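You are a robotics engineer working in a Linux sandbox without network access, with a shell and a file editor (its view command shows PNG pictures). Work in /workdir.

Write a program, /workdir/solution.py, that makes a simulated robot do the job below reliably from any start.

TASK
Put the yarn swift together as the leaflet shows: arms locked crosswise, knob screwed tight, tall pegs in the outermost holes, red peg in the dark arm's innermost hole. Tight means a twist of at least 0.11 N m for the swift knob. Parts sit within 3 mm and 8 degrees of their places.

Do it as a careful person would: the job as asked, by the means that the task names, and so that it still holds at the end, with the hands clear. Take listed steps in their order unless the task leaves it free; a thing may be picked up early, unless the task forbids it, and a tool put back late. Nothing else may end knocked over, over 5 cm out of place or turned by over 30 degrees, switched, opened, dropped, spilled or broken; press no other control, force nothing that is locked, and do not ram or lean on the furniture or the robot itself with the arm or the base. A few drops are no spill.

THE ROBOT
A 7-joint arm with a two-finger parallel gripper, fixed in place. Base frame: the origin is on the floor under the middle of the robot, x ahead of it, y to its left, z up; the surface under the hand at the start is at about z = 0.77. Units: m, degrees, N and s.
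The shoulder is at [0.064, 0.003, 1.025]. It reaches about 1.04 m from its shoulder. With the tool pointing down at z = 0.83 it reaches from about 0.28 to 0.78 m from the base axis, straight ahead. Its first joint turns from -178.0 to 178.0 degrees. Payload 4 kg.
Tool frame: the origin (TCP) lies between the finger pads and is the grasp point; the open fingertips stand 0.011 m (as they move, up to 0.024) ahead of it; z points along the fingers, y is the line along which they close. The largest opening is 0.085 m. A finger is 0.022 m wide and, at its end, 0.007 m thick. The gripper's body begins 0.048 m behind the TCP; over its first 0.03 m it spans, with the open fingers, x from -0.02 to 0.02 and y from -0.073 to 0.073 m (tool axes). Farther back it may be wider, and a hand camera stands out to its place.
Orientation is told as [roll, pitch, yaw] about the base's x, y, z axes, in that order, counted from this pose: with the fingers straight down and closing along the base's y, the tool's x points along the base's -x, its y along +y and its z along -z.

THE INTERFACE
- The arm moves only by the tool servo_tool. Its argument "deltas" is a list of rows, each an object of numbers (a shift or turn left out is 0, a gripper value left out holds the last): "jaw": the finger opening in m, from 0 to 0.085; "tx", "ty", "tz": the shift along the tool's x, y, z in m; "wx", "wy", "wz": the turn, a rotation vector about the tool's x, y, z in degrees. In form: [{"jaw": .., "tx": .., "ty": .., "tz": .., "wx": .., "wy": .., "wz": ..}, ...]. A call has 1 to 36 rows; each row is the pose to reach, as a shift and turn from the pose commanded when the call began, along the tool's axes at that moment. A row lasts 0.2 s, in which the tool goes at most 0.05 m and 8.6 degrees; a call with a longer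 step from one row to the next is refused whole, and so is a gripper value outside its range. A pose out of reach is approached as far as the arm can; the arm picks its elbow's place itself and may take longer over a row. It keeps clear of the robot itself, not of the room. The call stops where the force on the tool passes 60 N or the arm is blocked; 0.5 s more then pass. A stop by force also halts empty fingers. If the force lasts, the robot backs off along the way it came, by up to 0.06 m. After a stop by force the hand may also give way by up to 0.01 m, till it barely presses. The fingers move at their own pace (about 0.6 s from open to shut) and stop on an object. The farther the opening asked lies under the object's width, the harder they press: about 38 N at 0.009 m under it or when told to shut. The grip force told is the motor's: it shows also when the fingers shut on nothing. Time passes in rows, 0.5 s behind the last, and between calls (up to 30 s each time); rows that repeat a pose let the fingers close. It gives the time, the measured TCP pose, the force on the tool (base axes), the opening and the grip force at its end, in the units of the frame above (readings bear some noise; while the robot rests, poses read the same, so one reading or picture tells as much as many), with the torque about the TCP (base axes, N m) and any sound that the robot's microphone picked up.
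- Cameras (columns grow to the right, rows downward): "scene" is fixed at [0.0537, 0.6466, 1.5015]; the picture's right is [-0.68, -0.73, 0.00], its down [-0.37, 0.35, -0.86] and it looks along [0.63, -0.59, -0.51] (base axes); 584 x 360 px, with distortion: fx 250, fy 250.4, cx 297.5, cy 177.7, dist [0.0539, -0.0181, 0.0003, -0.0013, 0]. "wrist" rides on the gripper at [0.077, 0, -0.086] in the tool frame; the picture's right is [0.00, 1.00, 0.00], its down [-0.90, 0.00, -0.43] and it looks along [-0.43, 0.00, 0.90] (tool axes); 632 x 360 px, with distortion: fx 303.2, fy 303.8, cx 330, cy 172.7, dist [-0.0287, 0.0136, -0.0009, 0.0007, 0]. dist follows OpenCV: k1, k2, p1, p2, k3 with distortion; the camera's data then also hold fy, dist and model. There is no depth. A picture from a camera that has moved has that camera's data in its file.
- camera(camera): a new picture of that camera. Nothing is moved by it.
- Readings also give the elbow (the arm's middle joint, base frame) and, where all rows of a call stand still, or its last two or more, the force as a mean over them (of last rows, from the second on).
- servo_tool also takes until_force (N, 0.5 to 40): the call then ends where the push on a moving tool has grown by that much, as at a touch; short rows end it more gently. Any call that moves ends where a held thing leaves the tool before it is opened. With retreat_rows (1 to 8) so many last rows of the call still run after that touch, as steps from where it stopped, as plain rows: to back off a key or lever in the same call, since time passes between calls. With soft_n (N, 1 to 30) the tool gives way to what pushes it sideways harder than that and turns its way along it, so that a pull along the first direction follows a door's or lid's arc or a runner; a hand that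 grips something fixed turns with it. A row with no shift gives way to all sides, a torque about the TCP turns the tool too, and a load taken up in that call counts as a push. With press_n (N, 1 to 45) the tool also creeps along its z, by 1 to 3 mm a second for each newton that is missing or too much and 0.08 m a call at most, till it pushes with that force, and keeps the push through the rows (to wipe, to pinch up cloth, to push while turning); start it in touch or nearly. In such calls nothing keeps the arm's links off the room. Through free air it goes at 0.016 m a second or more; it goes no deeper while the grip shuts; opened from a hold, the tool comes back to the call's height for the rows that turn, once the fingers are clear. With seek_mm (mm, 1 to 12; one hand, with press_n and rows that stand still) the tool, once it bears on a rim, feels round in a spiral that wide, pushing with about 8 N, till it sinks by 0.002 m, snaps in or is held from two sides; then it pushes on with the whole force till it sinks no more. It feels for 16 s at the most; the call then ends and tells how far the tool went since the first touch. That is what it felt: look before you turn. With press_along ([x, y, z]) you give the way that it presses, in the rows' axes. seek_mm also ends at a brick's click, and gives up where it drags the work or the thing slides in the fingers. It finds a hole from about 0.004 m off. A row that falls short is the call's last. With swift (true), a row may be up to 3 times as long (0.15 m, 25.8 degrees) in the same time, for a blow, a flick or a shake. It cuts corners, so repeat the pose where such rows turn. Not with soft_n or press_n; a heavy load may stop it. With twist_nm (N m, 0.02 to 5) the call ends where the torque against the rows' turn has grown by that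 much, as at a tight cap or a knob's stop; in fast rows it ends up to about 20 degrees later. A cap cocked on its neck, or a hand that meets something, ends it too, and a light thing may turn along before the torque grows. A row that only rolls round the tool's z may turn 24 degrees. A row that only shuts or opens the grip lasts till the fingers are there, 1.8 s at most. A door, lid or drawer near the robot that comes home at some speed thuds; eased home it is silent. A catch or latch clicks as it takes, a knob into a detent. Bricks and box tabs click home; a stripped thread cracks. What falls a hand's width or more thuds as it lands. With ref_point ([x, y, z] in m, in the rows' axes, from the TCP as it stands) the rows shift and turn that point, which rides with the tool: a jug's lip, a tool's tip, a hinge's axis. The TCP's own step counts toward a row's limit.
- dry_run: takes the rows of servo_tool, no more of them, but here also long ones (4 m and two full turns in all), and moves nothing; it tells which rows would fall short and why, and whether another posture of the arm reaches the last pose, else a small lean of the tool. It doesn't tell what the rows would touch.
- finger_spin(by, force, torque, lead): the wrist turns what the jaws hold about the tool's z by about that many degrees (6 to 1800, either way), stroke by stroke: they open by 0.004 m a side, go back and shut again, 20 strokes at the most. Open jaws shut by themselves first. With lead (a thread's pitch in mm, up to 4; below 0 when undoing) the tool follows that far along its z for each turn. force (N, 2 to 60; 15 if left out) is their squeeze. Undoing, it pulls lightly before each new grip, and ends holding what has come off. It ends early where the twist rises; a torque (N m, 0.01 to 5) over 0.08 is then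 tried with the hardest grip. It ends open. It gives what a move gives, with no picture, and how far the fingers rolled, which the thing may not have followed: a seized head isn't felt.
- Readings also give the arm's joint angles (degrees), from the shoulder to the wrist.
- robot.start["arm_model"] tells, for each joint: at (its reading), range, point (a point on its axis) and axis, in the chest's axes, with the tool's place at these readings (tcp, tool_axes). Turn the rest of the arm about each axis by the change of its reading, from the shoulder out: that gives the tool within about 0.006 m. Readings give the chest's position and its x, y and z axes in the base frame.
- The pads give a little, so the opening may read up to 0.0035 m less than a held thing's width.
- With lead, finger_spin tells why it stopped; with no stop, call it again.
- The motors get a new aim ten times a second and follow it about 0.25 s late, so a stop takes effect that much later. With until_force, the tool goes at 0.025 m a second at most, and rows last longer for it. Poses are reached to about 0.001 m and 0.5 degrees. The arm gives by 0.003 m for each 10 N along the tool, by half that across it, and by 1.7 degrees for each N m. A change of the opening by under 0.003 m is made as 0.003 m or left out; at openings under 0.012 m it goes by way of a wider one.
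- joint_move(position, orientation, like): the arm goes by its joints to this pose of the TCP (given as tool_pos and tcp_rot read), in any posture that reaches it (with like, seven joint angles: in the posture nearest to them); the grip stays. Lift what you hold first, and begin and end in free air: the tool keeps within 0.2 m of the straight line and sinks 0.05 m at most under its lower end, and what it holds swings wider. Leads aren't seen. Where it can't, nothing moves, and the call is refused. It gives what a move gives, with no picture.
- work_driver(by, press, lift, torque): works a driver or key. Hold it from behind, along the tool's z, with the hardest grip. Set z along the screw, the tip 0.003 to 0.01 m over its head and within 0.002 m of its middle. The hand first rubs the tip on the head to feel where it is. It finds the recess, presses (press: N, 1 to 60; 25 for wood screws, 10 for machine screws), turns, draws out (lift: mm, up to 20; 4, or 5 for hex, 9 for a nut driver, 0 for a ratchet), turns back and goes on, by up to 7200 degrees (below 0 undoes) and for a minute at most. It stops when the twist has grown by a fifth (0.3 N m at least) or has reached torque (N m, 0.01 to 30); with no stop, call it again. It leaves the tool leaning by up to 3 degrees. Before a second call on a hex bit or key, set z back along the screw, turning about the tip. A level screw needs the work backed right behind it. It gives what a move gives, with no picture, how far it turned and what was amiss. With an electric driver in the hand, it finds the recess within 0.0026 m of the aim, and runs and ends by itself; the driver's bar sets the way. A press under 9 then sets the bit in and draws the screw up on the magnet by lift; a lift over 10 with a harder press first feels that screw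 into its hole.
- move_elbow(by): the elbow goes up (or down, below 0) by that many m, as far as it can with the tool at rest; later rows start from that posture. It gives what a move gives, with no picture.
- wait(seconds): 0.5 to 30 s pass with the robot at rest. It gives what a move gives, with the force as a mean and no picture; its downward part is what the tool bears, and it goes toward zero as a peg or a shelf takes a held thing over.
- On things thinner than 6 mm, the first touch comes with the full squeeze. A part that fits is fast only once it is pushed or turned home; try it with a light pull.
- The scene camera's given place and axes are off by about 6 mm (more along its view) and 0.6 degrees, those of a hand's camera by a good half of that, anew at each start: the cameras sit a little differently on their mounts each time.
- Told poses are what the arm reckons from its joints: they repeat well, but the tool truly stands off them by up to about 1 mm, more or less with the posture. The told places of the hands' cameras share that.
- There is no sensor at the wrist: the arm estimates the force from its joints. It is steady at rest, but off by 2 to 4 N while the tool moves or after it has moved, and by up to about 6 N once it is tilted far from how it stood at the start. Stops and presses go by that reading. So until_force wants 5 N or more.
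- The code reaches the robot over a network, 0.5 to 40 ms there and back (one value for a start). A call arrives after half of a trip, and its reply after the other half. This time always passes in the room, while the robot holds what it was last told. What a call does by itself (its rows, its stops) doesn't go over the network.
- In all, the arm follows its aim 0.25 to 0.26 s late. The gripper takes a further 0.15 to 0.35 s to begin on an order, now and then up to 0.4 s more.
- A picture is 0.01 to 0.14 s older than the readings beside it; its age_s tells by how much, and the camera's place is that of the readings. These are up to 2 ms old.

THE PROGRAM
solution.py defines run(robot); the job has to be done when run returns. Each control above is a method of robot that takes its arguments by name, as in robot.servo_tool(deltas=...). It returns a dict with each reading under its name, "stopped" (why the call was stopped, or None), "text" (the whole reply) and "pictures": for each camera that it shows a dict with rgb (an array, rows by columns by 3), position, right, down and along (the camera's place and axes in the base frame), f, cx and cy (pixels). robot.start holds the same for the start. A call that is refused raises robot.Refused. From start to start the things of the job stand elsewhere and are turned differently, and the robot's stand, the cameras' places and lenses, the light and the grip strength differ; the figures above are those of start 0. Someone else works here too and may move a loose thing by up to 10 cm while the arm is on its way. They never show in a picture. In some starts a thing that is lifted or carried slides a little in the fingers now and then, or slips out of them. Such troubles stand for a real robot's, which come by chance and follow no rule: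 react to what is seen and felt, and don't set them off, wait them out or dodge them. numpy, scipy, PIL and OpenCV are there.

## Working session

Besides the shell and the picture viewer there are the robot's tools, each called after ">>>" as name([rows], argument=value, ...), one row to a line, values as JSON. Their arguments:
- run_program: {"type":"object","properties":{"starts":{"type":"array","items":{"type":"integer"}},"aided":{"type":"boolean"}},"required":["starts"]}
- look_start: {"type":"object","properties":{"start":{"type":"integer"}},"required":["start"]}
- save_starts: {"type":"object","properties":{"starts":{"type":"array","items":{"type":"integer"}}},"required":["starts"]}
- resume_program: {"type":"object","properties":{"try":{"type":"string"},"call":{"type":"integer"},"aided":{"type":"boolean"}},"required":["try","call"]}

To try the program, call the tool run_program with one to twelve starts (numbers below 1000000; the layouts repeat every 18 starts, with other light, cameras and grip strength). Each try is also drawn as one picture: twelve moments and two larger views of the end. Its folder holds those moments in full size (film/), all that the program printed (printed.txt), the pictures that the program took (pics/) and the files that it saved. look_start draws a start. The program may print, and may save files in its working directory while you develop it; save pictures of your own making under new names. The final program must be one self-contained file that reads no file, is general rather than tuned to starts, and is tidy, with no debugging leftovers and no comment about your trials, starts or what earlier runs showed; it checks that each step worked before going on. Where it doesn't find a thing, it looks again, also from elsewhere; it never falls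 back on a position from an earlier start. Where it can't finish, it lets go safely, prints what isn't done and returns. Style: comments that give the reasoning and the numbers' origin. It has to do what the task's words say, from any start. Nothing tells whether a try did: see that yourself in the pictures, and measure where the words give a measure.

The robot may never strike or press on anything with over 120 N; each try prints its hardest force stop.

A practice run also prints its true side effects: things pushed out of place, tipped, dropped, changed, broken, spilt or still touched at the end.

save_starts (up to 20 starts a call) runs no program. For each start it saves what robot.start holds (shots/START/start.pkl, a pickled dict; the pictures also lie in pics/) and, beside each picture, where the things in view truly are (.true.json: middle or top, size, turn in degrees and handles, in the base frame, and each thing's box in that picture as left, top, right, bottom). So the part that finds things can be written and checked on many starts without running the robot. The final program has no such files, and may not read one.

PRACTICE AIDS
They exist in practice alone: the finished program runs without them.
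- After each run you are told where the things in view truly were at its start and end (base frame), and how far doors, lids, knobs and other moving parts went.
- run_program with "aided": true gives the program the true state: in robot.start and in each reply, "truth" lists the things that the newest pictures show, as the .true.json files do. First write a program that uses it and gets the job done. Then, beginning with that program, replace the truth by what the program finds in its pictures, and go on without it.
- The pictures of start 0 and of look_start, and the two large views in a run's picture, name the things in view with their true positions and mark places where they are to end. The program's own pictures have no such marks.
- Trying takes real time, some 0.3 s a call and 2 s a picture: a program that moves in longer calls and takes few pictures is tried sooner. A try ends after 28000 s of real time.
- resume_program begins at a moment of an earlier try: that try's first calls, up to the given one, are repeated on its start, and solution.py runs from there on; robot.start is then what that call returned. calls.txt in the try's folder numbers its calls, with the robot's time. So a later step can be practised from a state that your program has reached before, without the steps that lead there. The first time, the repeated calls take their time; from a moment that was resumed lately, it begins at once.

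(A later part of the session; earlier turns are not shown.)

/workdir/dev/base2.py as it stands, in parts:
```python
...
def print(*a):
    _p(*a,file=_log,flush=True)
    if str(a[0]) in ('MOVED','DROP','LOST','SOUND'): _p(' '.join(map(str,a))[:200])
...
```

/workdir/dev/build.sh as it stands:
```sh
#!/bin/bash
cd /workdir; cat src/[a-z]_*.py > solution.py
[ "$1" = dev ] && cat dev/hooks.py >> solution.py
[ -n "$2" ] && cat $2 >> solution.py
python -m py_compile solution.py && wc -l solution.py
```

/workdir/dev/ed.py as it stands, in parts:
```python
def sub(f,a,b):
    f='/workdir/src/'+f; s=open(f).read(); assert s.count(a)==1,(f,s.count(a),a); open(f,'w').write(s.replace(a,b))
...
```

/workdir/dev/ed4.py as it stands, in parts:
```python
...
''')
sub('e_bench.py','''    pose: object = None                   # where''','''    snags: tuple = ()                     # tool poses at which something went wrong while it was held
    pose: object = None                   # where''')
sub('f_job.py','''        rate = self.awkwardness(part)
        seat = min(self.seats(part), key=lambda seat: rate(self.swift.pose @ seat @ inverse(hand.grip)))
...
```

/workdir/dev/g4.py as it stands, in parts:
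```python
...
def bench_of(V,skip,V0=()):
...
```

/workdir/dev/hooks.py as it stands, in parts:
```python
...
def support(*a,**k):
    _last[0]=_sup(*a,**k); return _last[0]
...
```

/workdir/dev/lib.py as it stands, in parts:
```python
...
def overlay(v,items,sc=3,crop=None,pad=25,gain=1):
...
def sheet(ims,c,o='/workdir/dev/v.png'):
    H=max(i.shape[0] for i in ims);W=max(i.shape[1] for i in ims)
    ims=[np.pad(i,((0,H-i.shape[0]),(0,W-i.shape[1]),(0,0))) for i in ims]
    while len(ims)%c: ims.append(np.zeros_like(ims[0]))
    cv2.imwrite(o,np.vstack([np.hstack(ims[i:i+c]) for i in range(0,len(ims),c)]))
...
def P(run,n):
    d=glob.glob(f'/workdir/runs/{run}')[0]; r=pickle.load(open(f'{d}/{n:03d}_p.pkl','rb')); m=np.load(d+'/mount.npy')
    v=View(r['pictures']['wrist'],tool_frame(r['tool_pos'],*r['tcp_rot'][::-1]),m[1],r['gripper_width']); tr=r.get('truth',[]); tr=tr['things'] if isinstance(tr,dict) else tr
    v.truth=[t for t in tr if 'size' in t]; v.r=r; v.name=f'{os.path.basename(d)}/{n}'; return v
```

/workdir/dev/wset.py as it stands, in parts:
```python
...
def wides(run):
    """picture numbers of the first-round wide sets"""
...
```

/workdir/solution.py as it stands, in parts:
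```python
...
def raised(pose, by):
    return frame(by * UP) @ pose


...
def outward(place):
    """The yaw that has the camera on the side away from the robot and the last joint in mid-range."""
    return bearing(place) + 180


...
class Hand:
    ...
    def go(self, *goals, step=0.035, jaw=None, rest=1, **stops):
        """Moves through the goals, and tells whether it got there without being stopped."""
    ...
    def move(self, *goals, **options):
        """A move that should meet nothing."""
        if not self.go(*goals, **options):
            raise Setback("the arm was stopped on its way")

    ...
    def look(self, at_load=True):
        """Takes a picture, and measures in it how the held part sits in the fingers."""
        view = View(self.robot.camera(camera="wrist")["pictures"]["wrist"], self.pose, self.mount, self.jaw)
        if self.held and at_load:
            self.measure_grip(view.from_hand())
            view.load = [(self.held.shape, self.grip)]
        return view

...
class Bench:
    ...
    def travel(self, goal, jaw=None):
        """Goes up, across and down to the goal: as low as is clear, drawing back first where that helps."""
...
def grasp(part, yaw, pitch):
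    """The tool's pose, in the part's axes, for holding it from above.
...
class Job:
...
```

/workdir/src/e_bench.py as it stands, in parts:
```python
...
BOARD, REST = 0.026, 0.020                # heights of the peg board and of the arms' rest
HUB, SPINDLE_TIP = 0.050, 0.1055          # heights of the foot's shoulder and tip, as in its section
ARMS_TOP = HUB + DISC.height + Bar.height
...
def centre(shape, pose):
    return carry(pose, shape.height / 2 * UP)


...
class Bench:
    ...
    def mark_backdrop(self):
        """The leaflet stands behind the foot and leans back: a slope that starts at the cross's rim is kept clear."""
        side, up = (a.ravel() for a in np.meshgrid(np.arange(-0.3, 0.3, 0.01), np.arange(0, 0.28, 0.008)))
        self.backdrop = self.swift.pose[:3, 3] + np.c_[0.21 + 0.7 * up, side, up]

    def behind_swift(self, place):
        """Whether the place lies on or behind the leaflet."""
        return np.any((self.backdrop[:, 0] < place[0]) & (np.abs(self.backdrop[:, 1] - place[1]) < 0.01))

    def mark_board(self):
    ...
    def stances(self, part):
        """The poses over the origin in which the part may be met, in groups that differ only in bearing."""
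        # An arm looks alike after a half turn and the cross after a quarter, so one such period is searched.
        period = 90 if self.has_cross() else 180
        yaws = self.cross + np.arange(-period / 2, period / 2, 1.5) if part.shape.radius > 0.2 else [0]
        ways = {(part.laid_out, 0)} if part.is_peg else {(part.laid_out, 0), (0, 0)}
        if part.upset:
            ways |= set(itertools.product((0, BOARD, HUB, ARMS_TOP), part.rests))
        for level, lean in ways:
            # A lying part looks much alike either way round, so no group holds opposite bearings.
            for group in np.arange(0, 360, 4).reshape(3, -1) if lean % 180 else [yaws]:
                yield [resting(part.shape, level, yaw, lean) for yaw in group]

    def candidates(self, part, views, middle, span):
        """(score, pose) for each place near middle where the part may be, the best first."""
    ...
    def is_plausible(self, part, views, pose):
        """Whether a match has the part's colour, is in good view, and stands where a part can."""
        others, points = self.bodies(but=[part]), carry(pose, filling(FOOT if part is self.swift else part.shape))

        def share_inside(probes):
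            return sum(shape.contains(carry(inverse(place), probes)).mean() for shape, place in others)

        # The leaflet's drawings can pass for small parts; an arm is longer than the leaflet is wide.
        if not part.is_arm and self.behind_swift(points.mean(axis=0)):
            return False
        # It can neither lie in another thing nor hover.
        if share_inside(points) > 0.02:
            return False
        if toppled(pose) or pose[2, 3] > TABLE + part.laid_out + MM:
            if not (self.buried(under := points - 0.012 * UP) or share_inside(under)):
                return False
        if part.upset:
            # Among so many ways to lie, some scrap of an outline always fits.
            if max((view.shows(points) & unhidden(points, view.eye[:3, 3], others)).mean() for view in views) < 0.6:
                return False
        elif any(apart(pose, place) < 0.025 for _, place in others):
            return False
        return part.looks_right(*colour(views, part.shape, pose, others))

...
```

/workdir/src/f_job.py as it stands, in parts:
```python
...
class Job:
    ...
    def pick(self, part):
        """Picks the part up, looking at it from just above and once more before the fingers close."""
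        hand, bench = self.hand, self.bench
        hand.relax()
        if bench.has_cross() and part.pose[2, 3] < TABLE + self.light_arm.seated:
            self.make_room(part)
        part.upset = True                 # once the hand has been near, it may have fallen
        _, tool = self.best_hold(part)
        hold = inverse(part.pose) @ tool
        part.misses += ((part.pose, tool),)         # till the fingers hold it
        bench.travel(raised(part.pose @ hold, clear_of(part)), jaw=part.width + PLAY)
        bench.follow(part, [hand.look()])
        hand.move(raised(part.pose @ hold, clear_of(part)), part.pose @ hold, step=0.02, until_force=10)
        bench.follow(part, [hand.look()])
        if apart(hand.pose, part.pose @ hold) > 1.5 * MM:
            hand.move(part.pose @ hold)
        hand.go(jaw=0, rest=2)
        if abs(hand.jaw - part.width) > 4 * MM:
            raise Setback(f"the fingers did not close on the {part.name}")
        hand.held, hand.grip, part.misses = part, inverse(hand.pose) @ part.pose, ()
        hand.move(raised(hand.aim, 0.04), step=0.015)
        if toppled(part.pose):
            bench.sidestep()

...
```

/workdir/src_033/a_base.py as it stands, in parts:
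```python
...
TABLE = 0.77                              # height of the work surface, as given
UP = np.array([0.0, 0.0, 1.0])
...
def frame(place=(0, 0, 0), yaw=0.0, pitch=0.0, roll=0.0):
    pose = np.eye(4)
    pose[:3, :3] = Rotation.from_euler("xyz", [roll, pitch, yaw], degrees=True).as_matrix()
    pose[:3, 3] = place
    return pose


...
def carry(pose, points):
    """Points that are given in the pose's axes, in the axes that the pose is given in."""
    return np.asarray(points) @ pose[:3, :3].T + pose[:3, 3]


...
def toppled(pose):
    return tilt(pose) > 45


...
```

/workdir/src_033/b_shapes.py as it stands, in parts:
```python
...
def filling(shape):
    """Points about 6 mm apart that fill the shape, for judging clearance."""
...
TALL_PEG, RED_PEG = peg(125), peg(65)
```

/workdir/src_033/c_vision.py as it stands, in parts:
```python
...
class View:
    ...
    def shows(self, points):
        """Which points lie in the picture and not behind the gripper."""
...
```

```bash
cd /workdir/dev; grep -B3 -A3 "force on the tool" ../runs/032_start9/log.txt | grep -v "  at " | cut -c1-190 | tail -12; grep "PICK tall" ../runs/032_start9/log.txt | tail -3; cat wset.py | head -12; cat > h7.py <<'E'
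from wset import *
def V(run,ns): return [P(run,n) for n in ns]
run='035_start12'; W=wides(run); print(W[:4]); B=V(run,range(W[1][0],W[1][0]+3))
ims=[]
for c,h in (((.765,.437),180),((.72,.437),0),((.755,.034),108)):
    p=frame([*c,.778],h,90)@frame(-.0625*UP); pts=carry(p,filling(TALL_PEG))
    print(c,[round(float(v.shows(pts).mean()),2) for v in B],round(support(B,TALL_PEG,p),2))
    ims.append((TALL_PEG,p))
sheet([overlay(v,ims,sc=1) for v in B+V(run,(173,175,211))],2)
E
python h7.py
```

```text
[1965.1 c588 p237] CALL move_elbow None [0.3519, 0.1547, 0.9996] [3.7, -0.1, -0.8] 0.0851 ['out of reach, approached as far as the arm can: row 1']
[1968.8 c590 p238]   follow tall peg 0.41 err [-0.4 -0.3  0.1] tilt 90.0/90 moved 0.5 179.9
[1971.7 c591 p238] CALL servo_tool stopped in row 4: the force on the tool changed by as much as was asked; the commanded pose now lies on the row's line, as far along as the tool got [0.392
[1971.7 c591 p238] SETBACK the arm was stopped on its way
[1977.5 c594 p238] CALL move_elbow None [0.3923, 0.1244, 0.99] [3.3, -0.5, -2.6] 0.0515 ['out of reach, approached as far as the arm can: row 1']
--
[2272.5 c682 p276]   cand tall peg 3 0.015 0.58 [0.946, 0.003, 0.778] t90 | 0.52 [0.945, 0.001, 0.785] t94 | 0.49 [0.94, 0.01, 0.778] t90 err [ 273.8  109.8 -116.9] tilt 90.1/0
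[2272.5 c682 p276] PICK tall peg [0.946, 0.003, 0.778] tilt 90 heading 137
[2301.0 c683 p276] CALL move_elbow None [0.5877, 0.1217, 0.9995] [0.4, 0.4, -0.6] 0.0851 ['out of reach, approached as far as the arm can: row 1']
[2305.8 c684 p276] CALL servo_tool stopped in row 20: the force on the tool passed its limit at 76 N (the readings are from after the stop); the commanded pose is now the measured one [0.885
[2305.8 c684 p276] SETBACK the arm was stopped on its way
[2310.4 c688 p276] END cpu 1901.997435883
[2042.1 c620 p250] PICK tall peg [0.575, -0.026, 0.858] tilt 90 heading 152
[2133.3 c645 p260] PICK tall peg [0.474, 0.111, 0.778] tilt 90 heading 170
[2272.5 c682 p276] PICK tall peg [0.946, 0.003, 0.778] tilt 90 heading 137
from lib import *
import re
NAME={'foot':'swift foot','brass disc':'brass bearing disc','light arm':'light swift arm','dark arm':'dark swift arm','white collar':'white collar','knob':'swift knob','tall peg':'tall swift peg','red peg':'short red peg'}
def wides(run):
    """picture numbers of the first-round wide sets"""
    L=open(f'/workdir/runs/{run}/log.txt').read().split('\n'); out=[]; why=None
    for l in L:
        m=re.match(r'\[ *[\d.]+ c\d+ p(-?\d+)\] (.*)',l)
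        if not m: continue
        if 'SETBACK' in l: why=m.group(2)[8:]
        if re.match(r' +at \[0.502, -0.29, 1.12',m.group(2)): out.append((int(m.group(1))+1,why))
    return out
[(0, None), (11, None), (57, None), (62, 'INJECTED drop of the tall peg')]
(0.765, 0.437) [0.0, 1.0, 0.04] -0.06
(0.72, 0.437) [0.0, 1.0, 0.35] 0.09
(0.755, 0.034) [1.0, 1.0, 0.99] 0.02
```

View /workdir/dev/v.png

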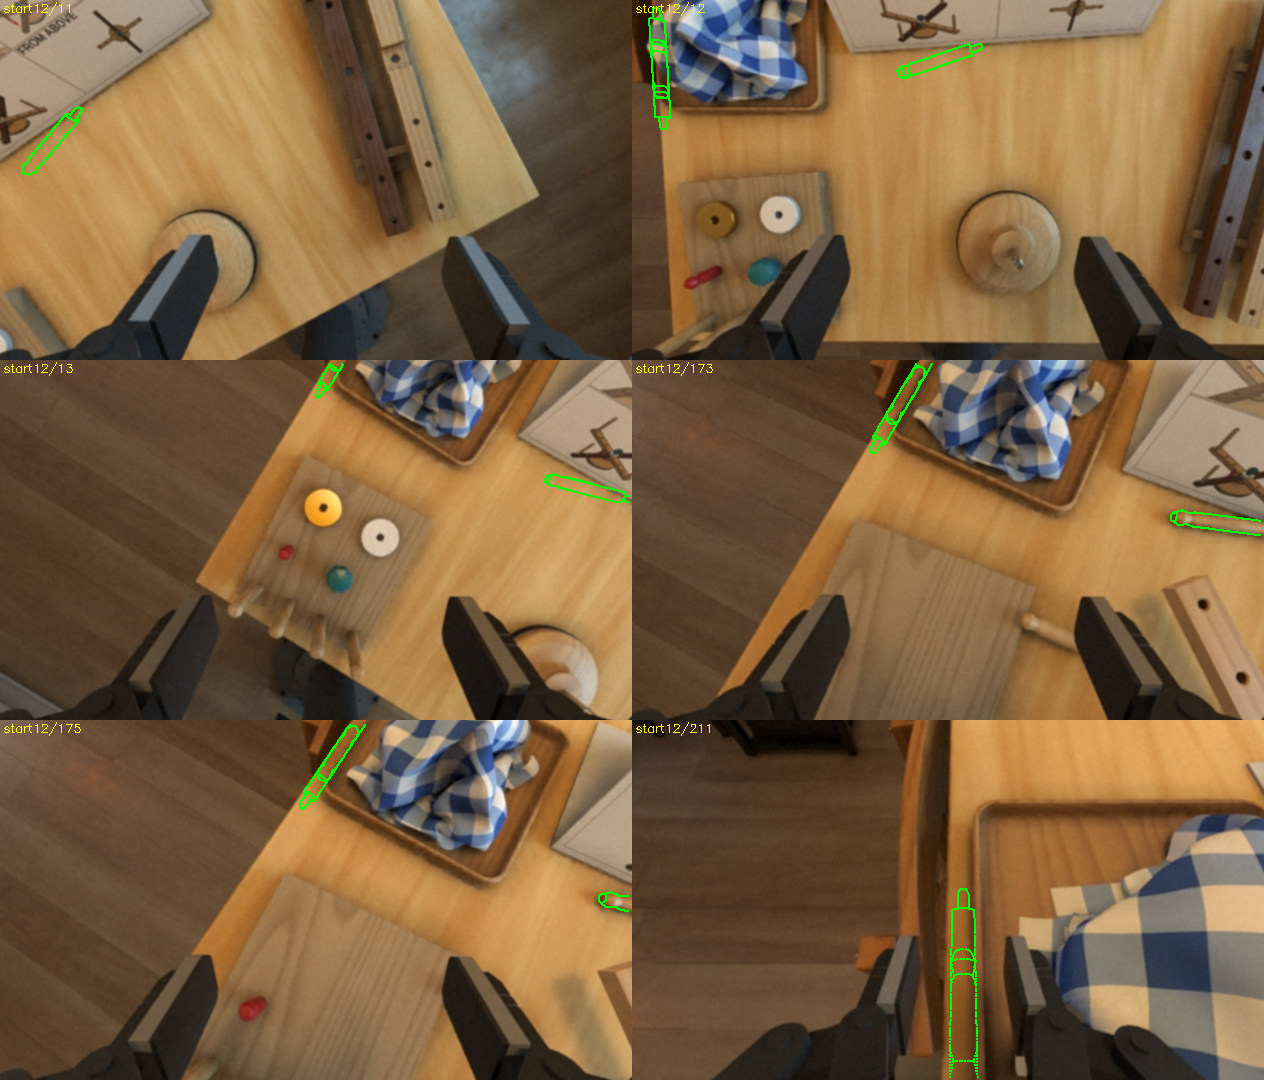

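```bash
cd /workdir/dev; cat > /tmp/e3.py <<'E'
import sys; sys.path.insert(0,'/workdir/dev')
from ed import *
sub('e_bench.py','''        """Whether the place lies on or behind the leaflet."""
        return np.any((self.backdrop[:, 0] < place[0]) & (np.abs(self.backdrop[:, 1] - place[1]) < 0.01))
''','''        """Whether the place lies on or behind the leaflet, whose lower edge is within 0.1 m of the slope's."""
        return np.any((self.backdrop[:, 0] + 0.1 < place[0]) & (np.abs(self.backdrop[:, 1] - place[1]) < 0.01))
''')
sub('e_bench.py','''        # The leaflet's drawings can pass for small parts; an arm is longer than the leaflet is wide.
        if not part.is_arm and self.behind_swift(points.mean(axis=0)):
            return False
''','''        # The leaflet's drawings can pass for small parts, and clutter beyond the hand's reach for a lying one.
        middle = points.mean(axis=0)
        if (self.behind_swift(middle) and not part.is_arm) or (toppled(pose) and np.linalg.norm(middle[:2]) > 0.82):
            return False
''')
sub('e_bench.py','''            ways |= set(itertools.product((0, BOARD, HUB, ARMS_TOP), part.rests))''','''            ways |= {(part.seated, 0), *itertools.product((0, BOARD, HUB, ARMS_TOP), part.rests)}''')
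sub('f_job.py','''part.pose[2, 3] < TABLE + self.light_arm.seated:''','''part.pose[2, 3] < TABLE + HUB:''')
E
python /tmp/e3.py; cat > h8.py <<'E'
from g4 import *
def test(run,nb,ns,t,spot,wide=False):
    V=[P(run,n) for n in ns]; B=[P(run,nb+k) for k in range(3)]
    b,part=bench_of(V,t,B); b.before_pegs=B; t0=time.time()
    if b.swift.pose is not None: b.mark_backdrop()
    c=b.candidates(part,V,*((np.array([.55,0]),.6) if wide else (np.array(spot),.14)))
    print(run,ns,[(round(float(s),2),np.round(centre(part.shape,p),3).tolist()) for s,p in c[:3]],f'{time.time()-t0:.0f}s',flush=True)
T=lambda c,k:{'name':'tall swift peg','centre':c,'tilt':k}
import sys
if sys.argv[1]=='0':
    test('035_start12',57,(62,63,64),T([.755,.034,.778],90),None,True)
    test('035_start12',57,(173,174,175),T([.755,.034,.778],90),(.726,.44))
else:
    W=wides('035_start15'); print(W)
    test('035_start15',W[3][0] if len(W)>3 else 0,(88,89,90),T([.684,.145,.895],0),(.684,.145))
E
python h8.py 0 & python h8.py 1; wait
```

```text
[(0, None), (11, 'the foot is no longer where it was'), (22, 'the foot is no longer where it was'), (68, 'the foot is no longer where it was'), (79, 'INJECTED drop of the tall peg'), (125, 'the tall peg is no longer where it was'), (194, 'INJECTED drop of the tall peg'), (225, 'the tall peg is no longer where it was'), (264, 'the arm was stopped on its way'), (282, 'the tall peg is no longer where it was')]
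035_start15 (88, 89, 90) [(0.63, [0.684, 0.145, 0.896]), (0.59, [0.684, 0.145, 0.895])] 26s
035_start12 (62, 63, 64) [(0.53, [0.756, 0.033, 0.778]), (0.46, [0.753, 0.032, 0.779]), (0.42, [0.75, 0.042, 0.778])] 46s
035_start12 (173, 174, 175) [] 28s
```

```bash
cd /workdir; dev/build.sh dev dev/x_res.py
```

```text
1560 solution.py
```

>>> resume_program(try="033_start48", call=191, aided=true)

```text
start 48: the program ran to its end; ended at 871 s after 128 calls; force stops 0; side effects: none; picture: runs/036_start48/film.png
truly, at the start (base frame, m): swift foot middle [0.49, -0.067, 0.823], turned 160.0 degrees; brass bearing disc middle [0.528, 0.343, 0.802], turned -85.0 degrees; light swift arm middle [0.607, -0.448, 0.799], turned -12.0 degrees; dark swift arm middle [0.62, -0.383, 0.799], turned -12.0 degrees; white collar middle [0.536, 0.256, 0.801], turned -85.0 degrees; tall swift peg middle [0.383, 0.362, 0.842], turned -85.0 degrees; tall swift peg middle [0.387, 0.312, 0.842], turned -85.0 degrees; tall swift peg middle [0.391, 0.263, 0.842], turned -85.0 degrees; tall swift peg middle [0.396, 0.213, 0.842], turned -85.0 degrees; short red peg middle [0.452, 0.353, 0.812], turned -85.0 degrees; swift knob middle [0.459, 0.273, 0.811], turned -85.0 degrees; arm rest board middle [0.613, -0.416, 0.78], turned -102.0 degrees; yarn swift leaflet middle [0.876, -0.04, 0.903], turned -86.0 degrees
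truly, at the end (base frame, m): swift foot middle [0.49, -0.067, 0.823], turned 160.0 degrees; brass bearing disc middle [0.491, -0.067, 0.826], turned -53.0 degrees; light swift arm middle [0.49, -0.067, 0.841], turned 127.0 degrees; dark swift arm middle [0.49, -0.067, 0.841], turned 36.0 degrees; white collar middle [0.49, -0.067, 0.855], turned -32.0 degrees; tall swift peg middle [0.365, 0.101, 0.895], turned -82.0 degrees; tall swift peg middle [0.32, -0.191, 0.895], turned 101.0 degrees; tall swift peg middle [0.616, -0.236, 0.895], turned 42.0 degrees; tall swift peg middle [0.661, 0.056, 0.895], turned 117.0 degrees; short red peg middle [0.563, -0.014, 0.865], turned -122.0 degrees; swift knob middle [0.49, -0.067, 0.877], turned -98.0 degrees; peg board middle [0.477, 0.295, 0.783], turned -85.0 degrees
The swift is put together.
```

```bash
cd /workdir; grep "PICK\|TURN\|SET\|RATTLE\|CALL" runs/036_start48/log.txt | cut -c1-120; dev/build.sh; awk 'length>120' solution.py; grep -n "^import\|^from" solution.py; python -m pyflakes solution.py 2>&1 | head
```

```text
[ 648.8 c35 p15] PICK tall peg [0.383, 0.362, 0.779] tilt 0 heading 171
[ 706.1 c51 p21] PICK tall peg [0.484, 0.016, 0.778] tilt 90 heading 2
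[ 706.1 c51 p21] TURN 35
[ 741.1 c68 p27] SET DOWN [0.493, 0.383, 0.804] tilt 90 heading -60
[ 766.8 c74 p28] PICK tall peg [0.493, 0.383, 0.804] tilt 90 heading -60
[ 766.8 c74 p28] TURN 49
[ 815.3 c100 p37] PICK red peg [0.452, 0.353, 0.779] tilt 0 heading -74
[ 816.5 c101 p37] CALL move_elbow None [0.3349, -0.2007, 0.9923] [0.2, 0.2, 2.6] 0.0345 ['out of reach, approached as fa
[ 870.9 c127 p48] CALL wait None [0.3955, 0.0587, 1.0205] [1.7, -2.4, 1.3] 0.0851 []
[ 870.9 c128 p49] RATTLE 3 0 10 []
1466 solution.py
14:import collections
15:import contextlib
16:import copy
17:import dataclasses
18:import functools
19:import itertools
21:import cv2
22:import numpy as np
23:from scipy.ndimage import maximum_filter
24:from scipy.signal import fftconvolve
25:from scipy.spatial import cKDTree
26:from scipy.spatial.transform import Rotation
python3.13: No module named pyflakes
```

>>> run_program(starts=[49,50,51,52,53,54,55,56,57,66])

```text
start 49: the program ran to its end; ended at 625 s after 237 calls; force stops 0; side effects: none; picture: runs/037_start49/film.png
truly, at the start (base frame, m): swift foot middle [0.529, 0.188, 0.823], turned 96.0 degrees; brass bearing disc middle [0.574, 0.536, 0.802], turned -86.0 degrees; light swift arm middle [0.606, -0.223, 0.799], turned -17.0 degrees; dark swift arm middle [0.625, -0.16, 0.799], turned -17.0 degrees; white collar middle [0.581, 0.448, 0.801], turned -86.0 degrees; tall swift peg middle [0.43, 0.556, 0.842], turned -86.0 degrees; tall swift peg middle [0.433, 0.506, 0.842], turned -86.0 degrees; tall swift peg middle [0.437, 0.457, 0.842], turned -86.0 degrees; tall swift peg middle [0.441, 0.407, 0.842], turned -86.0 degrees; short red peg middle [0.498, 0.546, 0.812], turned -86.0 degrees; swift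 knob middle [0.504, 0.467, 0.811], turned -86.0 degrees
truly, at the end (base frame, m): swift foot middle [0.529, 0.188, 0.823], turned 96.0 degrees; brass bearing disc middle [0.529, 0.188, 0.826], turned -105.0 degrees; light swift arm middle [0.53, 0.188, 0.841], turned 48.0 degrees; dark swift arm middle [0.53, 0.188, 0.841], turned -42.0 degrees; white collar middle [0.529, 0.188, 0.855], turned -78.0 degrees; tall swift peg middle [0.374, 0.329, 0.895], turned -16.0 degrees; tall swift peg middle [0.671, 0.344, 0.895], turned -100.0 degrees; tall swift peg middle [0.389, 0.032, 0.895], turned 7.0 degrees; tall swift peg middle [0.685, 0.047, 0.895], turned 62.0 degrees; short red peg middle [0.463, 0.248, 0.865], turned -167.0 degrees; swift knob middle [0.529, 0.188, 0.877], turned -72.0 degrees
The swift is put together.

start 50: the program ran to its end; ended at 637 s after 241 calls; force stops 0; side effects: none; picture: runs/037_start50/film.png
truly, at the start (base frame, m): swift foot middle [0.513, 0.058, 0.823], turned 100.0 degrees; brass bearing disc middle [0.527, 0.398, 0.802], turned -86.0 degrees; light swift arm middle [0.511, -0.387, 0.799], turned -12.0 degrees; dark swift arm middle [0.525, -0.323, 0.799], turned -12.0 degrees; white collar middle [0.534, 0.31, 0.801], turned -86.0 degrees; tall swift peg middle [0.382, 0.418, 0.842], turned -86.0 degrees; tall swift peg middle [0.386, 0.368, 0.842], turned -86.0 degrees; tall swift peg middle [0.39, 0.318, 0.842], turned -86.0 degrees; tall swift peg middle [0.393, 0.268, 0.842], turned -86.0 degrees; short red peg middle [0.451, 0.408, 0.812], turned -86.0 degrees; swift knob middle [0.457, 0.328, 0.811], turned -86.0 degrees; peg board middle [0.475, 0.35, 0.783], turned -86.0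 degrees; yarn swift leaflet middle [0.826, 0.004, 0.903], turned -83.0 degrees
truly, at the end (base frame, m): swift foot middle [0.513, 0.058, 0.823], turned 95.0 degrees; brass bearing disc middle [0.513, 0.058, 0.826], turned -121.0 degrees; light swift arm middle [0.513, 0.058, 0.841], turned 48.0 degrees; dark swift arm middle [0.513, 0.058, 0.841], turned -42.0 degrees; white collar middle [0.513, 0.058, 0.855], turned -107.0 degrees; tall swift peg middle [0.356, 0.197, 0.895], turned -107.0 degrees; tall swift peg middle [0.653, 0.215, 0.895], turned -60.0 degrees; tall swift peg middle [0.374, -0.099, 0.895], turned -18.0 degrees; tall swift peg middle [0.67, -0.081, 0.895], turned -79.0 degrees; short red peg middle [0.446, 0.118, 0.865], turned -166.0 degrees; swift knob middle [0.513, 0.058, 0.877], turned -98.0 degrees; arm rest board middle [0.518, -0.355, 0.78], turned -102.0 degrees
The swift is put together.

start 51: the program ran to its end; ended at 622 s after 235 calls; force stops 0; side effects: none; picture: runs/037_start51/film.png
truly, at the start (base frame, m): swift foot middle [0.525, 0.098, 0.823], turned -71.0 degrees; brass bearing disc middle [0.572, 0.382, 0.802], turned -85.0 degrees; light swift arm middle [0.605, -0.38, 0.799], turned 2.0 degrees; dark swift arm middle [0.603, -0.314, 0.799], turned 2.0 degrees; white collar middle [0.58, 0.295, 0.801], turned -85.0 degrees; tall swift peg middle [0.427, 0.401, 0.842], turned -85.0 degrees; tall swift peg middle [0.432, 0.351, 0.842], turned -85.0 degrees; tall swift peg middle [0.436, 0.301, 0.842], turned -85.0 degrees; tall swift peg middle [0.44, 0.252, 0.842], turned -85.0 degrees; short red peg middle [0.496, 0.392, 0.812], turned -85.0 degrees; swift knob middle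 [0.503, 0.312, 0.811], turned -85.0 degrees; arm rest board middle [0.604, -0.347, 0.78], turned -88.0 degrees
truly, at the end (base frame, m): swift foot middle [0.525, 0.098, 0.823], turned -71.0 degrees; light swift arm middle [0.525, 0.098, 0.841], turned 52.0 degrees; dark swift arm middle [0.525, 0.098, 0.841], turned -39.0 degrees; white collar middle [0.525, 0.098, 0.855], turned -33.0 degrees; tall swift peg middle [0.362, 0.231, 0.895], turned -96.0 degrees; tall swift peg middle [0.656, 0.263, 0.895], turned 97.0 degrees; tall swift peg middle [0.395, -0.067, 0.895], turned -1.0 degrees; tall swift peg middle [0.688, -0.034, 0.895], turned 56.0 degrees; short red peg middle [0.455, 0.155, 0.865], turned -157.0 degrees; swift knob middle [0.525, 0.098, 0.877], turned -61.0 degrees; peg board middle [0.521, 0.334, 0.783], turned -85.0 degrees
The swift is put together.

start 52: the program ran to its end; ended at 625 s after 237 calls; force stops 0; side effects: none; picture: runs/037_start52/film.png
truly, at the start (base frame, m): swift foot middle [0.503, 0.118, 0.823], turned 107.0 degrees; brass bearing disc middle [0.535, 0.429, 0.802], turned -90.0 degrees; light swift arm middle [0.585, -0.309, 0.799], turned -3.0 degrees; dark swift arm middle [0.588, -0.243, 0.799], turned -3.0 degrees; white collar middle [0.535, 0.341, 0.801], turned -90.0 degrees; tall swift peg middle [0.392, 0.46, 0.842], turned -90.0 degrees; tall swift peg middle [0.392, 0.41, 0.842], turned -90.0 degrees; tall swift peg middle [0.392, 0.36, 0.842], turned -90.0 degrees; tall swift peg middle [0.392, 0.31, 0.842], turned -90.0 degrees; short red peg middle [0.46, 0.445, 0.812], turned -90.0 degrees; swift knob middle [0.46, 0.365, 0.811], turned -90.0 degrees; peg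 board middle [0.48, 0.385, 0.783], turned -90.0 degrees; arm rest board middle [0.587, -0.276, 0.78], turned -93.0 degrees; yarn swift leaflet middle [0.874, 0.06, 0.903], turned -85.0 degrees
truly, at the end (base frame, m): swift foot middle [0.502, 0.118, 0.823], turned 103.0 degrees; brass bearing disc middle [0.502, 0.118, 0.826], turned -124.0 degrees; light swift arm middle [0.503, 0.118, 0.841], turned 50.0 degrees; dark swift arm middle [0.502, 0.118, 0.841], turned -40.0 degrees; white collar middle [0.503, 0.118, 0.855], turned -80.0 degrees; tall swift peg middle [0.34, 0.251, 0.895], turned -98.0 degrees; tall swift peg middle [0.638, 0.278, 0.895], turned -61.0 degrees; tall swift peg middle [0.367, -0.043, 0.895], turned -21.0 degrees; tall swift peg middle [0.664, -0.016, 0.895], turned -60.0 degrees; short red peg middle [0.433, 0.175, 0.865], turned -165.0 degrees; swift knob middle [0.502, 0.118, 0.877], turned -59.0 degrees; arm rest board middle [0.587, -0.276, 0.78], turned -93.0 degrees
The swift is put together.

start 53: the program ran to its end; ended at 614 s after 232 calls; force stops 0; side effects: none; picture: runs/037_start53/film.png
truly, at the start (base frame, m): swift foot middle [0.584, 0.156, 0.823], turned 30.0 degrees; brass bearing disc middle [0.628, 0.504, 0.802], turned -86.0 degrees; light swift arm middle [0.648, -0.257, 0.799], turned 5.0 degrees; dark swift arm middle [0.643, -0.192, 0.799], turned 5.0 degrees; white collar middle [0.633, 0.416, 0.801], turned -86.0 degrees; tall swift peg middle [0.483, 0.526, 0.842], turned -86.0 degrees; tall swift peg middle [0.486, 0.476, 0.842], turned -86.0 degrees; tall swift peg middle [0.489, 0.427, 0.842], turned -86.0 degrees; tall swift peg middle [0.493, 0.377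, 0.842], turned -86.0 degrees; short red peg middle [0.552, 0.516, 0.812], turned -86.0 degrees; swift knob middle [0.557, 0.436, 0.811], turned -86.0 degrees
truly, at the end (base frame, m): swift foot middle [0.584, 0.156, 0.823], turned 30.0 degrees; brass bearing disc middle [0.584, 0.156, 0.826], turned -63.0 degrees; light swift arm middle [0.584, 0.156, 0.841], turned 48.0 degrees; dark swift arm middle [0.584, 0.156, 0.841], turned -42.0 degrees; white collar middle [0.584, 0.155, 0.855], turned -79.0 degrees; tall swift peg middle [0.428, 0.296, 0.895], turned -7.0 degrees; tall swift peg middle [0.725, 0.312, 0.895], turned -123.0 degrees; tall swift peg middle [0.443, 0.0, 0.895], turned -11.0 degrees; tall swift peg middle [0.74, 0.015, 0.895], turned -113.0 degrees; short red peg middle [0.651, 0.096, 0.865], turned -157.0 degrees; swift knob middle [0.584, 0.156, 0.877], turned -66.0 degrees
The swift is put together.

start 54: the program ran to its end; ended at 1042 s after 382 calls; force stops 0; side effects: none; picture: runs/037_start54/film.png
truly, at the start (base frame, m): swift foot middle [0.438, -0.022, 0.823], turned -76.0 degrees; brass bearing disc middle [0.522, 0.398, 0.802], turned -85.0 degrees; light swift arm middle [0.672, -0.381, 0.799], turned -1.0 degrees; dark swift arm middle [0.673, -0.315, 0.799], turned -1.0 degrees; white collar middle [0.529, 0.31, 0.801], turned -85.0 degrees; tall swift peg middle [0.377, 0.417, 0.842], turned -85.0 degrees; tall swift peg middle [0.381, 0.367, 0.842], turned -85.0 degrees; tall swift peg middle [0.385, 0.318, 0.842], turned -85.0 degrees; tall swift peg middle [0.389, 0.268, 0.842], turned -85.0 degrees; short red peg middle [0.446, 0.408, 0.812], turned -85.0 degrees; swift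 knob middle [0.452, 0.328, 0.811], turned -85.0 degrees; peg board middle [0.47, 0.35, 0.783], turned -85.0 degrees; checked napkin middle [0.769, 0.365, 0.807], its own corners [[0.85, 0.27, 0.783], [0.696, 0.405, 0.775], [0.808, 0.447, 0.775], [0.83, 0.422, 0.775]], 23% lying open
truly, at the end (base frame, m): swift foot middle [0.438, -0.022, 0.823], turned -76.0 degrees; brass bearing disc middle [0.438, -0.022, 0.826], turned -112.0 degrees; light swift arm middle [0.438, -0.023, 0.841], turned 46.0 degrees; dark swift arm middle [0.438, -0.022, 0.841], turned -44.0 degrees; white collar middle [0.438, -0.022, 0.855], turned -109.0 degrees; tall swift peg middle [0.287, 0.123, 0.895], turned -109.0 degrees; tall swift peg middle [0.584, 0.128, 0.895], turned 0.0 degrees; tall swift peg middle [0.292, -0.174, 0.895], turned -41.0 degrees; tall swift peg middle [0.589, -0.168, 0.895], turned -10.0 degrees; short red peg middle [0.503, -0.085, 0.865], turned -151.0 degrees; swift knob middle [0.438, -0.022, 0.877], turned -106.0 degrees; peg board middle [0.47, 0.35, 0.783], turned -85.0 degrees
Setback: the brass disc is no longer where it was.
Setback: the brass disc slipped out of the fingers.
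Setback: the brass disc slipped out of the fingers.
The swift is put together.

start 55: the program ran to its end; ended at 743 s after 282 calls; force stops 0; side effects: none; picture: runs/037_start55/film.png
truly, at the start (base frame, m): swift foot middle [0.59, 0.051, 0.823], turned -88.0 degrees; brass bearing disc middle [0.635, 0.379, 0.802], turned -90.0 degrees; light swift arm middle [0.662, -0.372, 0.799], turned -18.0 degrees; dark swift arm middle [0.682, -0.309, 0.799], turned -18.0 degrees; white collar middle [0.635, 0.291, 0.801], turned -90.0 degrees; tall swift peg middle [0.492, 0.41, 0.842], turned -90.0 degrees; tall swift peg middle [0.492, 0.36, 0.842], turned -90.0 degrees; tall swift peg middle [0.492, 0.31, 0.842], turned -90.0 degrees; tall swift peg middle [0.492, 0.26, 0.842], turned -90.0 degrees; short red peg middle [0.56, 0.395, 0.812], turned -90.0 degrees; swift knob middle [0.56, 0.315, 0.811], turned -90.0 degrees
truly, at the end (base frame, m): swift foot middle [0.59, 0.052, 0.823], turned -90.0 degrees; brass bearing disc middle [0.59, 0.052, 0.826], turned 45.0 degrees; light swift arm middle [0.591, 0.052, 0.841], turned 49.0 degrees; dark swift arm middle [0.591, 0.052, 0.841], turned -40.0 degrees; white collar middle [0.59, 0.052, 0.855], turned -111.0 degrees; tall swift peg middle [0.43, 0.187, 0.895], turned -73.0 degrees; tall swift peg middle [0.728, 0.21, 0.895], turned 117.0 degrees; tall swift peg middle [0.453, -0.107, 0.895], turned -22.0 degrees; tall swift peg middle [0.751, -0.084, 0.895], turned -133.0 degrees; short red peg middle [0.522, 0.11, 0.865], turned -164.0 degrees; swift knob middle [0.59, 0.052, 0.877], turned -90.0 degrees
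Setback: the brass disc slipped out of the fingers.
The swift is put together.

start 56: the program ran to its end; ended at 641 s after 239 calls; force stops 0; side effects: none; picture: runs/037_start56/film.png
truly, at the start (base frame, m): swift foot middle [0.458, 0.096, 0.823], turned -178.0 degrees; brass bearing disc middle [0.473, 0.381, 0.802], turned -87.0 degrees; light swift arm middle [0.571, -0.384, 0.799], turned -5.0 degrees; dark swift arm middle [0.577, -0.318, 0.799], turned -5.0 degrees; white collar middle [0.477, 0.293, 0.801], turned -87.0 degrees; tall swift peg middle [0.328, 0.405, 0.842], turned -87.0 degrees; tall swift peg middle [0.331, 0.355, 0.842], turned -87.0 degrees; tall swift peg middle [0.333, 0.305, 0.842], turned -87.0 degrees; tall swift peg middle [0.336, 0.255, 0.842], turned -87.0 degrees; short red peg middle [0.397, 0.393, 0.812], turned -87.0 degrees; swift knob middle [0.401, 0.313, 0.811], turned -87.0 degrees; peg board middle [0.42, 0.334, 0.783], turned -87.0 degrees
truly, at the end (base frame, m): swift foot middle [0.458, 0.096, 0.823], turned 180.0 degrees; brass bearing disc middle [0.457, 0.096, 0.826], turned -120.0 degrees; light swift arm middle [0.458, 0.096, 0.841], turned 54.0 degrees; dark swift arm middle [0.458, 0.096, 0.841], turned -35.0 degrees; white collar middle [0.458, 0.096, 0.855], turned -81.0 degrees; tall swift peg middle [0.286, 0.217, 0.895], turned -92.0 degrees; tall swift peg middle [0.582, 0.267, 0.895], turned -27.0 degrees; tall swift peg middle [0.335, -0.073, 0.895], turned -26.0 degrees; tall swift peg middle [0.631, -0.024, 0.895], turned 40.0 degrees; short red peg middle [0.532, 0.045, 0.865], turned -130.0 degrees; swift knob middle [0.458, 0.096, 0.877], turned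 -62.0 degrees; peg board middle [0.42, 0.335, 0.783], turned -87.0 degrees
The swift is put together.

start 57: the program ran to its end; ended at 637 s after 246 calls; force stops 0; side effects: none; picture: runs/037_start57/film.png
truly, at the start (base frame, m): swift foot middle [0.551, -0.002, 0.823], turned 28.0 degrees; brass bearing disc middle [0.579, 0.398, 0.802], turned -85.0 degrees; light swift arm middle [0.643, -0.349, 0.799], turned -9.0 degrees; dark swift arm middle [0.653, -0.284, 0.799], turned -9.0 degrees; white collar middle [0.586, 0.31, 0.801], turned -85.0 degrees; tall swift peg middle [0.434, 0.417, 0.842], turned -85.0 degrees; tall swift peg middle [0.438, 0.367, 0.842], turned -85.0 degrees; tall swift peg middle [0.442, 0.318, 0.842], turned -85.0 degrees; tall swift peg middle [0.446, 0.268, 0.842], turned -85.0 degrees; short red peg middle [0.503, 0.408, 0.812], turned -85.0 degrees; swift knob middle [0.509, 0.328, 0.811], turned -85.0 degrees; peg board middle [0.528, 0.35, 0.783], turned -85.0 degrees
truly, at the end (base frame, m): swift foot middle [0.551, -0.002, 0.823], turned 27.0 degrees; brass bearing disc middle [0.551, -0.002, 0.826], turned -56.0 degrees; light swift arm middle [0.551, -0.002, 0.841], turned 45.0 degrees; dark swift arm middle [0.551, -0.002, 0.841], turned -45.0 degrees; white collar middle [0.551, -0.002, 0.855], turned -111.0 degrees; tall swift peg middle [0.402, 0.147, 0.895], turned -102.0 degrees; tall swift peg middle [0.7, 0.147, 0.895], turned -83.0 degrees; tall swift peg middle [0.403, -0.151, 0.895], turned -31.0 degrees; tall swift peg middle [0.699, -0.15, 0.895], turned 68.0 degrees; short red peg middle [0.487, 0.062, 0.865], turned -165.0 degrees; swift knob middle [0.551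, -0.002, 0.877], turned -99.0 degrees
The swift is put together.

start 66: the program ran to its end; ended at 855 s after 312 calls; force stops 0; side effects: none; picture: runs/037_start66/film.png
truly, at the start (base frame, m): swift foot middle [0.49, -0.067, 0.823], turned 160.0 degrees; brass bearing disc middle [0.528, 0.343, 0.802], turned -85.0 degrees; light swift arm middle [0.607, -0.448, 0.799], turned -12.0 degrees; dark swift arm middle [0.62, -0.383, 0.799], turned -12.0 degrees; white collar middle [0.536, 0.256, 0.801], turned -85.0 degrees; tall swift peg middle [0.383, 0.362, 0.842], turned -85.0 degrees; tall swift peg middle [0.387, 0.312, 0.842], turned -85.0 degrees; tall swift peg middle [0.391, 0.263, 0.842], turned -85.0 degrees; tall swift peg middle [0.396, 0.213, 0.842], turned -85.0 degrees; short red peg middle [0.452, 0.353, 0.812], turned -85.0 degrees; swift knob middle [0.459, 0.273, 0.811], turned -85.0 degrees; peg board middle [0.477, 0.295, 0.783], turned -85.0 degrees
truly, at the end (base frame, m): swift foot middle [0.49, -0.066, 0.823], turned 155.0 degrees; brass bearing disc middle [0.491, -0.066, 0.826], turned -60.0 degrees; light swift arm middle [0.49, -0.066, 0.841], turned 43.0 degrees; dark swift arm middle [0.49, -0.066, 0.841], turned -48.0 degrees; white collar middle [0.49, -0.065, 0.855], turned -131.0 degrees; tall swift peg middle [0.35, 0.091, 0.895], turned -123.0 degrees; tall swift peg middle [0.645, 0.077, 0.895], turned -63.0 degrees; tall swift peg middle [0.336, -0.208, 0.895], turned -34.0 degrees; tall swift peg middle [0.631, -0.222, 0.895], turned 34.0 degrees; short red peg middle [0.43, 0.001, 0.865], turned -166.0 degrees; swift knob middle [0.49, -0.066, 0.877], turned -122.0 degrees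; peg board middle [0.477, 0.295, 0.783], turned -85.0 degrees
Setback: the light arm slipped out of the fingers.
Setback: the white collar is no longer where it was.
The swift is put together.
```

View /workdir/runs/037_start54/film.png

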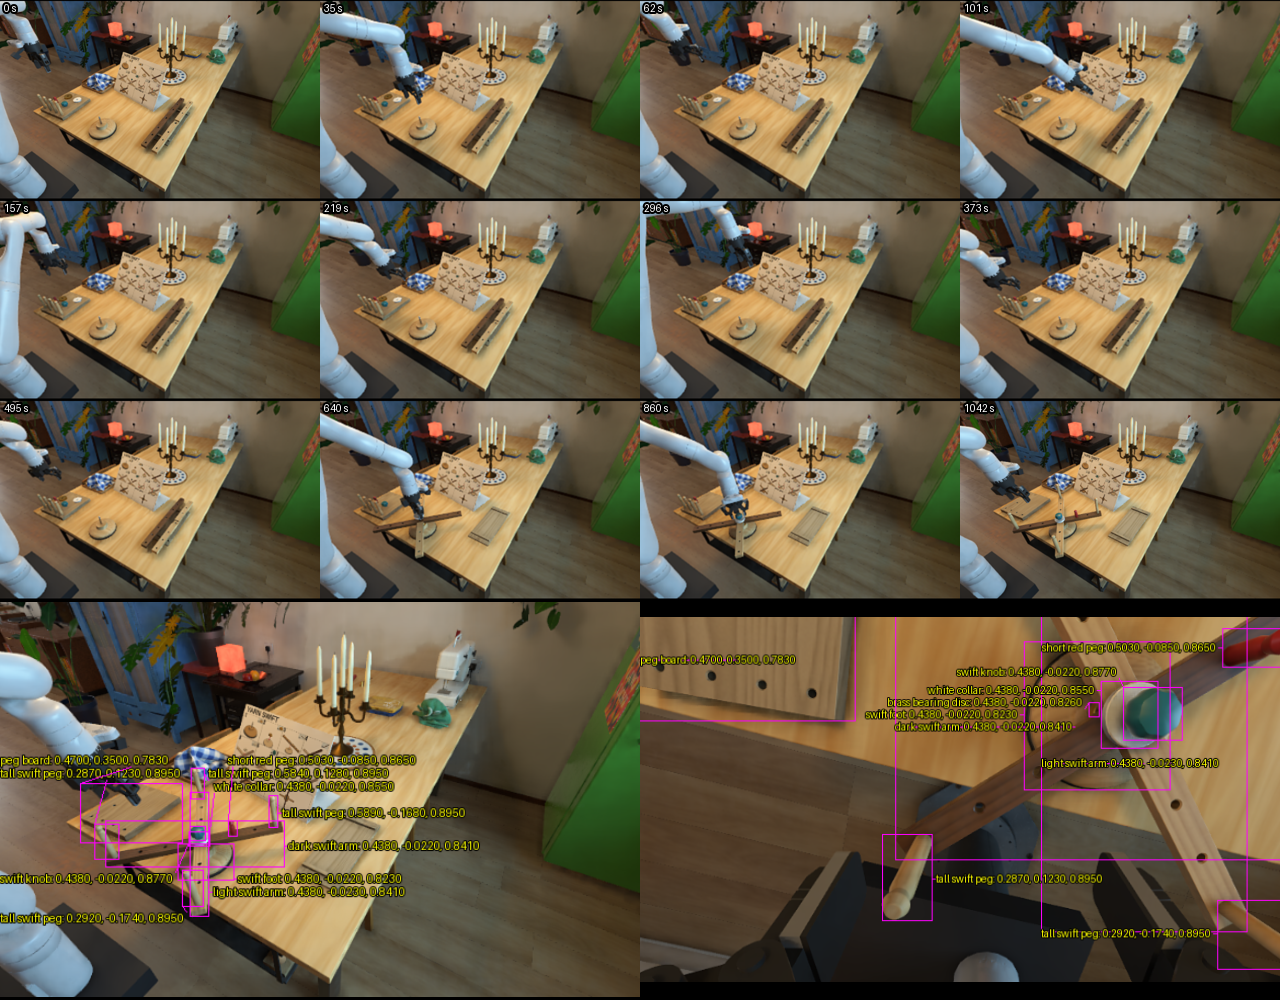

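```bash
cd /workdir; cp solution.py dev/final_037.py; cp -r src src_037; cat dev/x_res.py > dev/x_tq.py; cat >> dev/x_tq.py <<'E'
def _work(j):
    h,b,k=j.hand,j.bench,j.knob
    place=j.swift.pose[:3,3]+k.seated*UP; hold=frame(place)@grasp(k,outward(place),0)
    b.travel(raised(hold,.06),jaw=.054); h.move(hold,step=.01)
    def rep(tag):
        r=j.robot.wait(seconds=0.6); h.look(); T={t['name']:t['yaw'] for t in _S['truth']}
        print(tag,'Mz',r['moment'][2],'tool',r['tcp_rot'][2],'knob',T.get('swift knob'),'foot',T.get('swift foot'))
    rep('open'); h.go(jaw=0,rest=3); rep('shut')
    for i in range(14):
        j.robot.servo_tool(deltas=[{'wz':1.0},{'wz':1.0}]); rep('tighten')
    h.go(jaw=.054,rest=3); rep('open')
Job.work=_work
E
dev/build.sh dev dev/x_tq.py
```

```text
1572 solution.py
```

>>> resume_program(try="033_start48", call=191, aided=true)

```text
start 48: the program ran to its end; ended at 586 s after 55 calls; force stops 0; side effects: none; picture: runs/038_start48/film.png
truly, at the start (base frame, m): swift foot middle [0.49, -0.067, 0.823], turned 160.0 degrees; brass bearing disc middle [0.528, 0.343, 0.802], turned -85.0 degrees; light swift arm middle [0.607, -0.448, 0.799], turned -12.0 degrees; dark swift arm middle [0.62, -0.383, 0.799], turned -12.0 degrees; white collar middle [0.536, 0.256, 0.801], turned -85.0 degrees; tall swift peg middle [0.383, 0.362, 0.842], turned -85.0 degrees; tall swift peg middle [0.387, 0.312, 0.842], turned -85.0 degrees; tall swift peg middle [0.391, 0.263, 0.842], turned -85.0 degrees; tall swift peg middle [0.396, 0.213, 0.842], turned -85.0 degrees; short red peg middle [0.452, 0.353, 0.812], turned -85.0 degrees; swift knob middle [0.459, 0.273, 0.811], turned -85.0 degrees; arm rest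 board middle [0.613, -0.416, 0.78], turned -102.0 degrees; yarn swift leaflet middle [0.876, -0.04, 0.903], turned -86.0 degrees
truly, at the end (base frame, m): swift foot middle [0.49, -0.067, 0.823], turned 160.0 degrees; brass bearing disc middle [0.491, -0.067, 0.826], turned -55.0 degrees; light swift arm middle [0.491, -0.067, 0.841], turned 45.0 degrees; dark swift arm middle [0.491, -0.067, 0.841], turned -45.0 degrees; white collar middle [0.491, -0.067, 0.855], turned -115.0 degrees; tall swift peg middle [0.383, 0.362, 0.842], turned -85.0 degrees; tall swift peg middle [0.546, 0.019, 0.778], turned -88.0 degrees; tall swift peg middle [0.343, -0.216, 0.895], turned -42.0 degrees; tall swift peg middle [0.64, -0.215, 0.895], turned 37.0 degrees; short red peg middle [0.452, 0.353, 0.811], turned -85.0 degrees; swift knob middle [0.49, -0.067, 0.877], turned -99.0 degrees; peg board middle [0.477, 0.295, 0.783], turned -85.0 degrees; yarn swift leaflet middle [0.876, -0.04, 0.903], turned -86.0 degrees; arm rest board middle [0.613, -0.416, 0.78], turned -102.0 degrees
open Mz -0.05 tool 172.4 knob -98.0 foot 160.0
shut Mz -0.08 tool 172.4 knob -98.0 foot 160.0
tighten Mz 0.17 tool 171.7 knob -98.0 foot 160.0
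tighten Mz 0.15 tool 170.6 knob -99.0 foot 160.0
tighten Mz 0.28 tool 169.8 knob -99.0 foot 160.0
tighten Mz 0.14 tool 168.7 knob -99.0 foot 160.0
tighten Mz 0.17 tool 167.5 knob -99.0 foot 160.0
tighten Mz 0.31 tool 166.7 knob -99.0 foot 160.0
tighten Mz 0.07 tool 165.5 knob -99.0 foot 160.0
tighten Mz -0.03 tool 164.8 knob -99.0 foot 160.0
tighten Mz 0.06 tool 163.4 knob -99.0 foot 160.0
tighten Mz 0.06 tool 162.6 knob -99.0 foot 160.0
tighten Mz 0.04 tool 161.5 knob -99.0 foot 160.0
tighten Mz 0.01 tool 160.6 knob -99.0 foot 160.0
tighten Mz 0.06 tool 159.5 knob -99.0 foot 160.0
tighten Mz 0.05 tool 158.5 knob -99.0 foot 160.0
open Mz 0.03 tool 158.5 knob -99.0 foot 160.0
The swift is put together.
```

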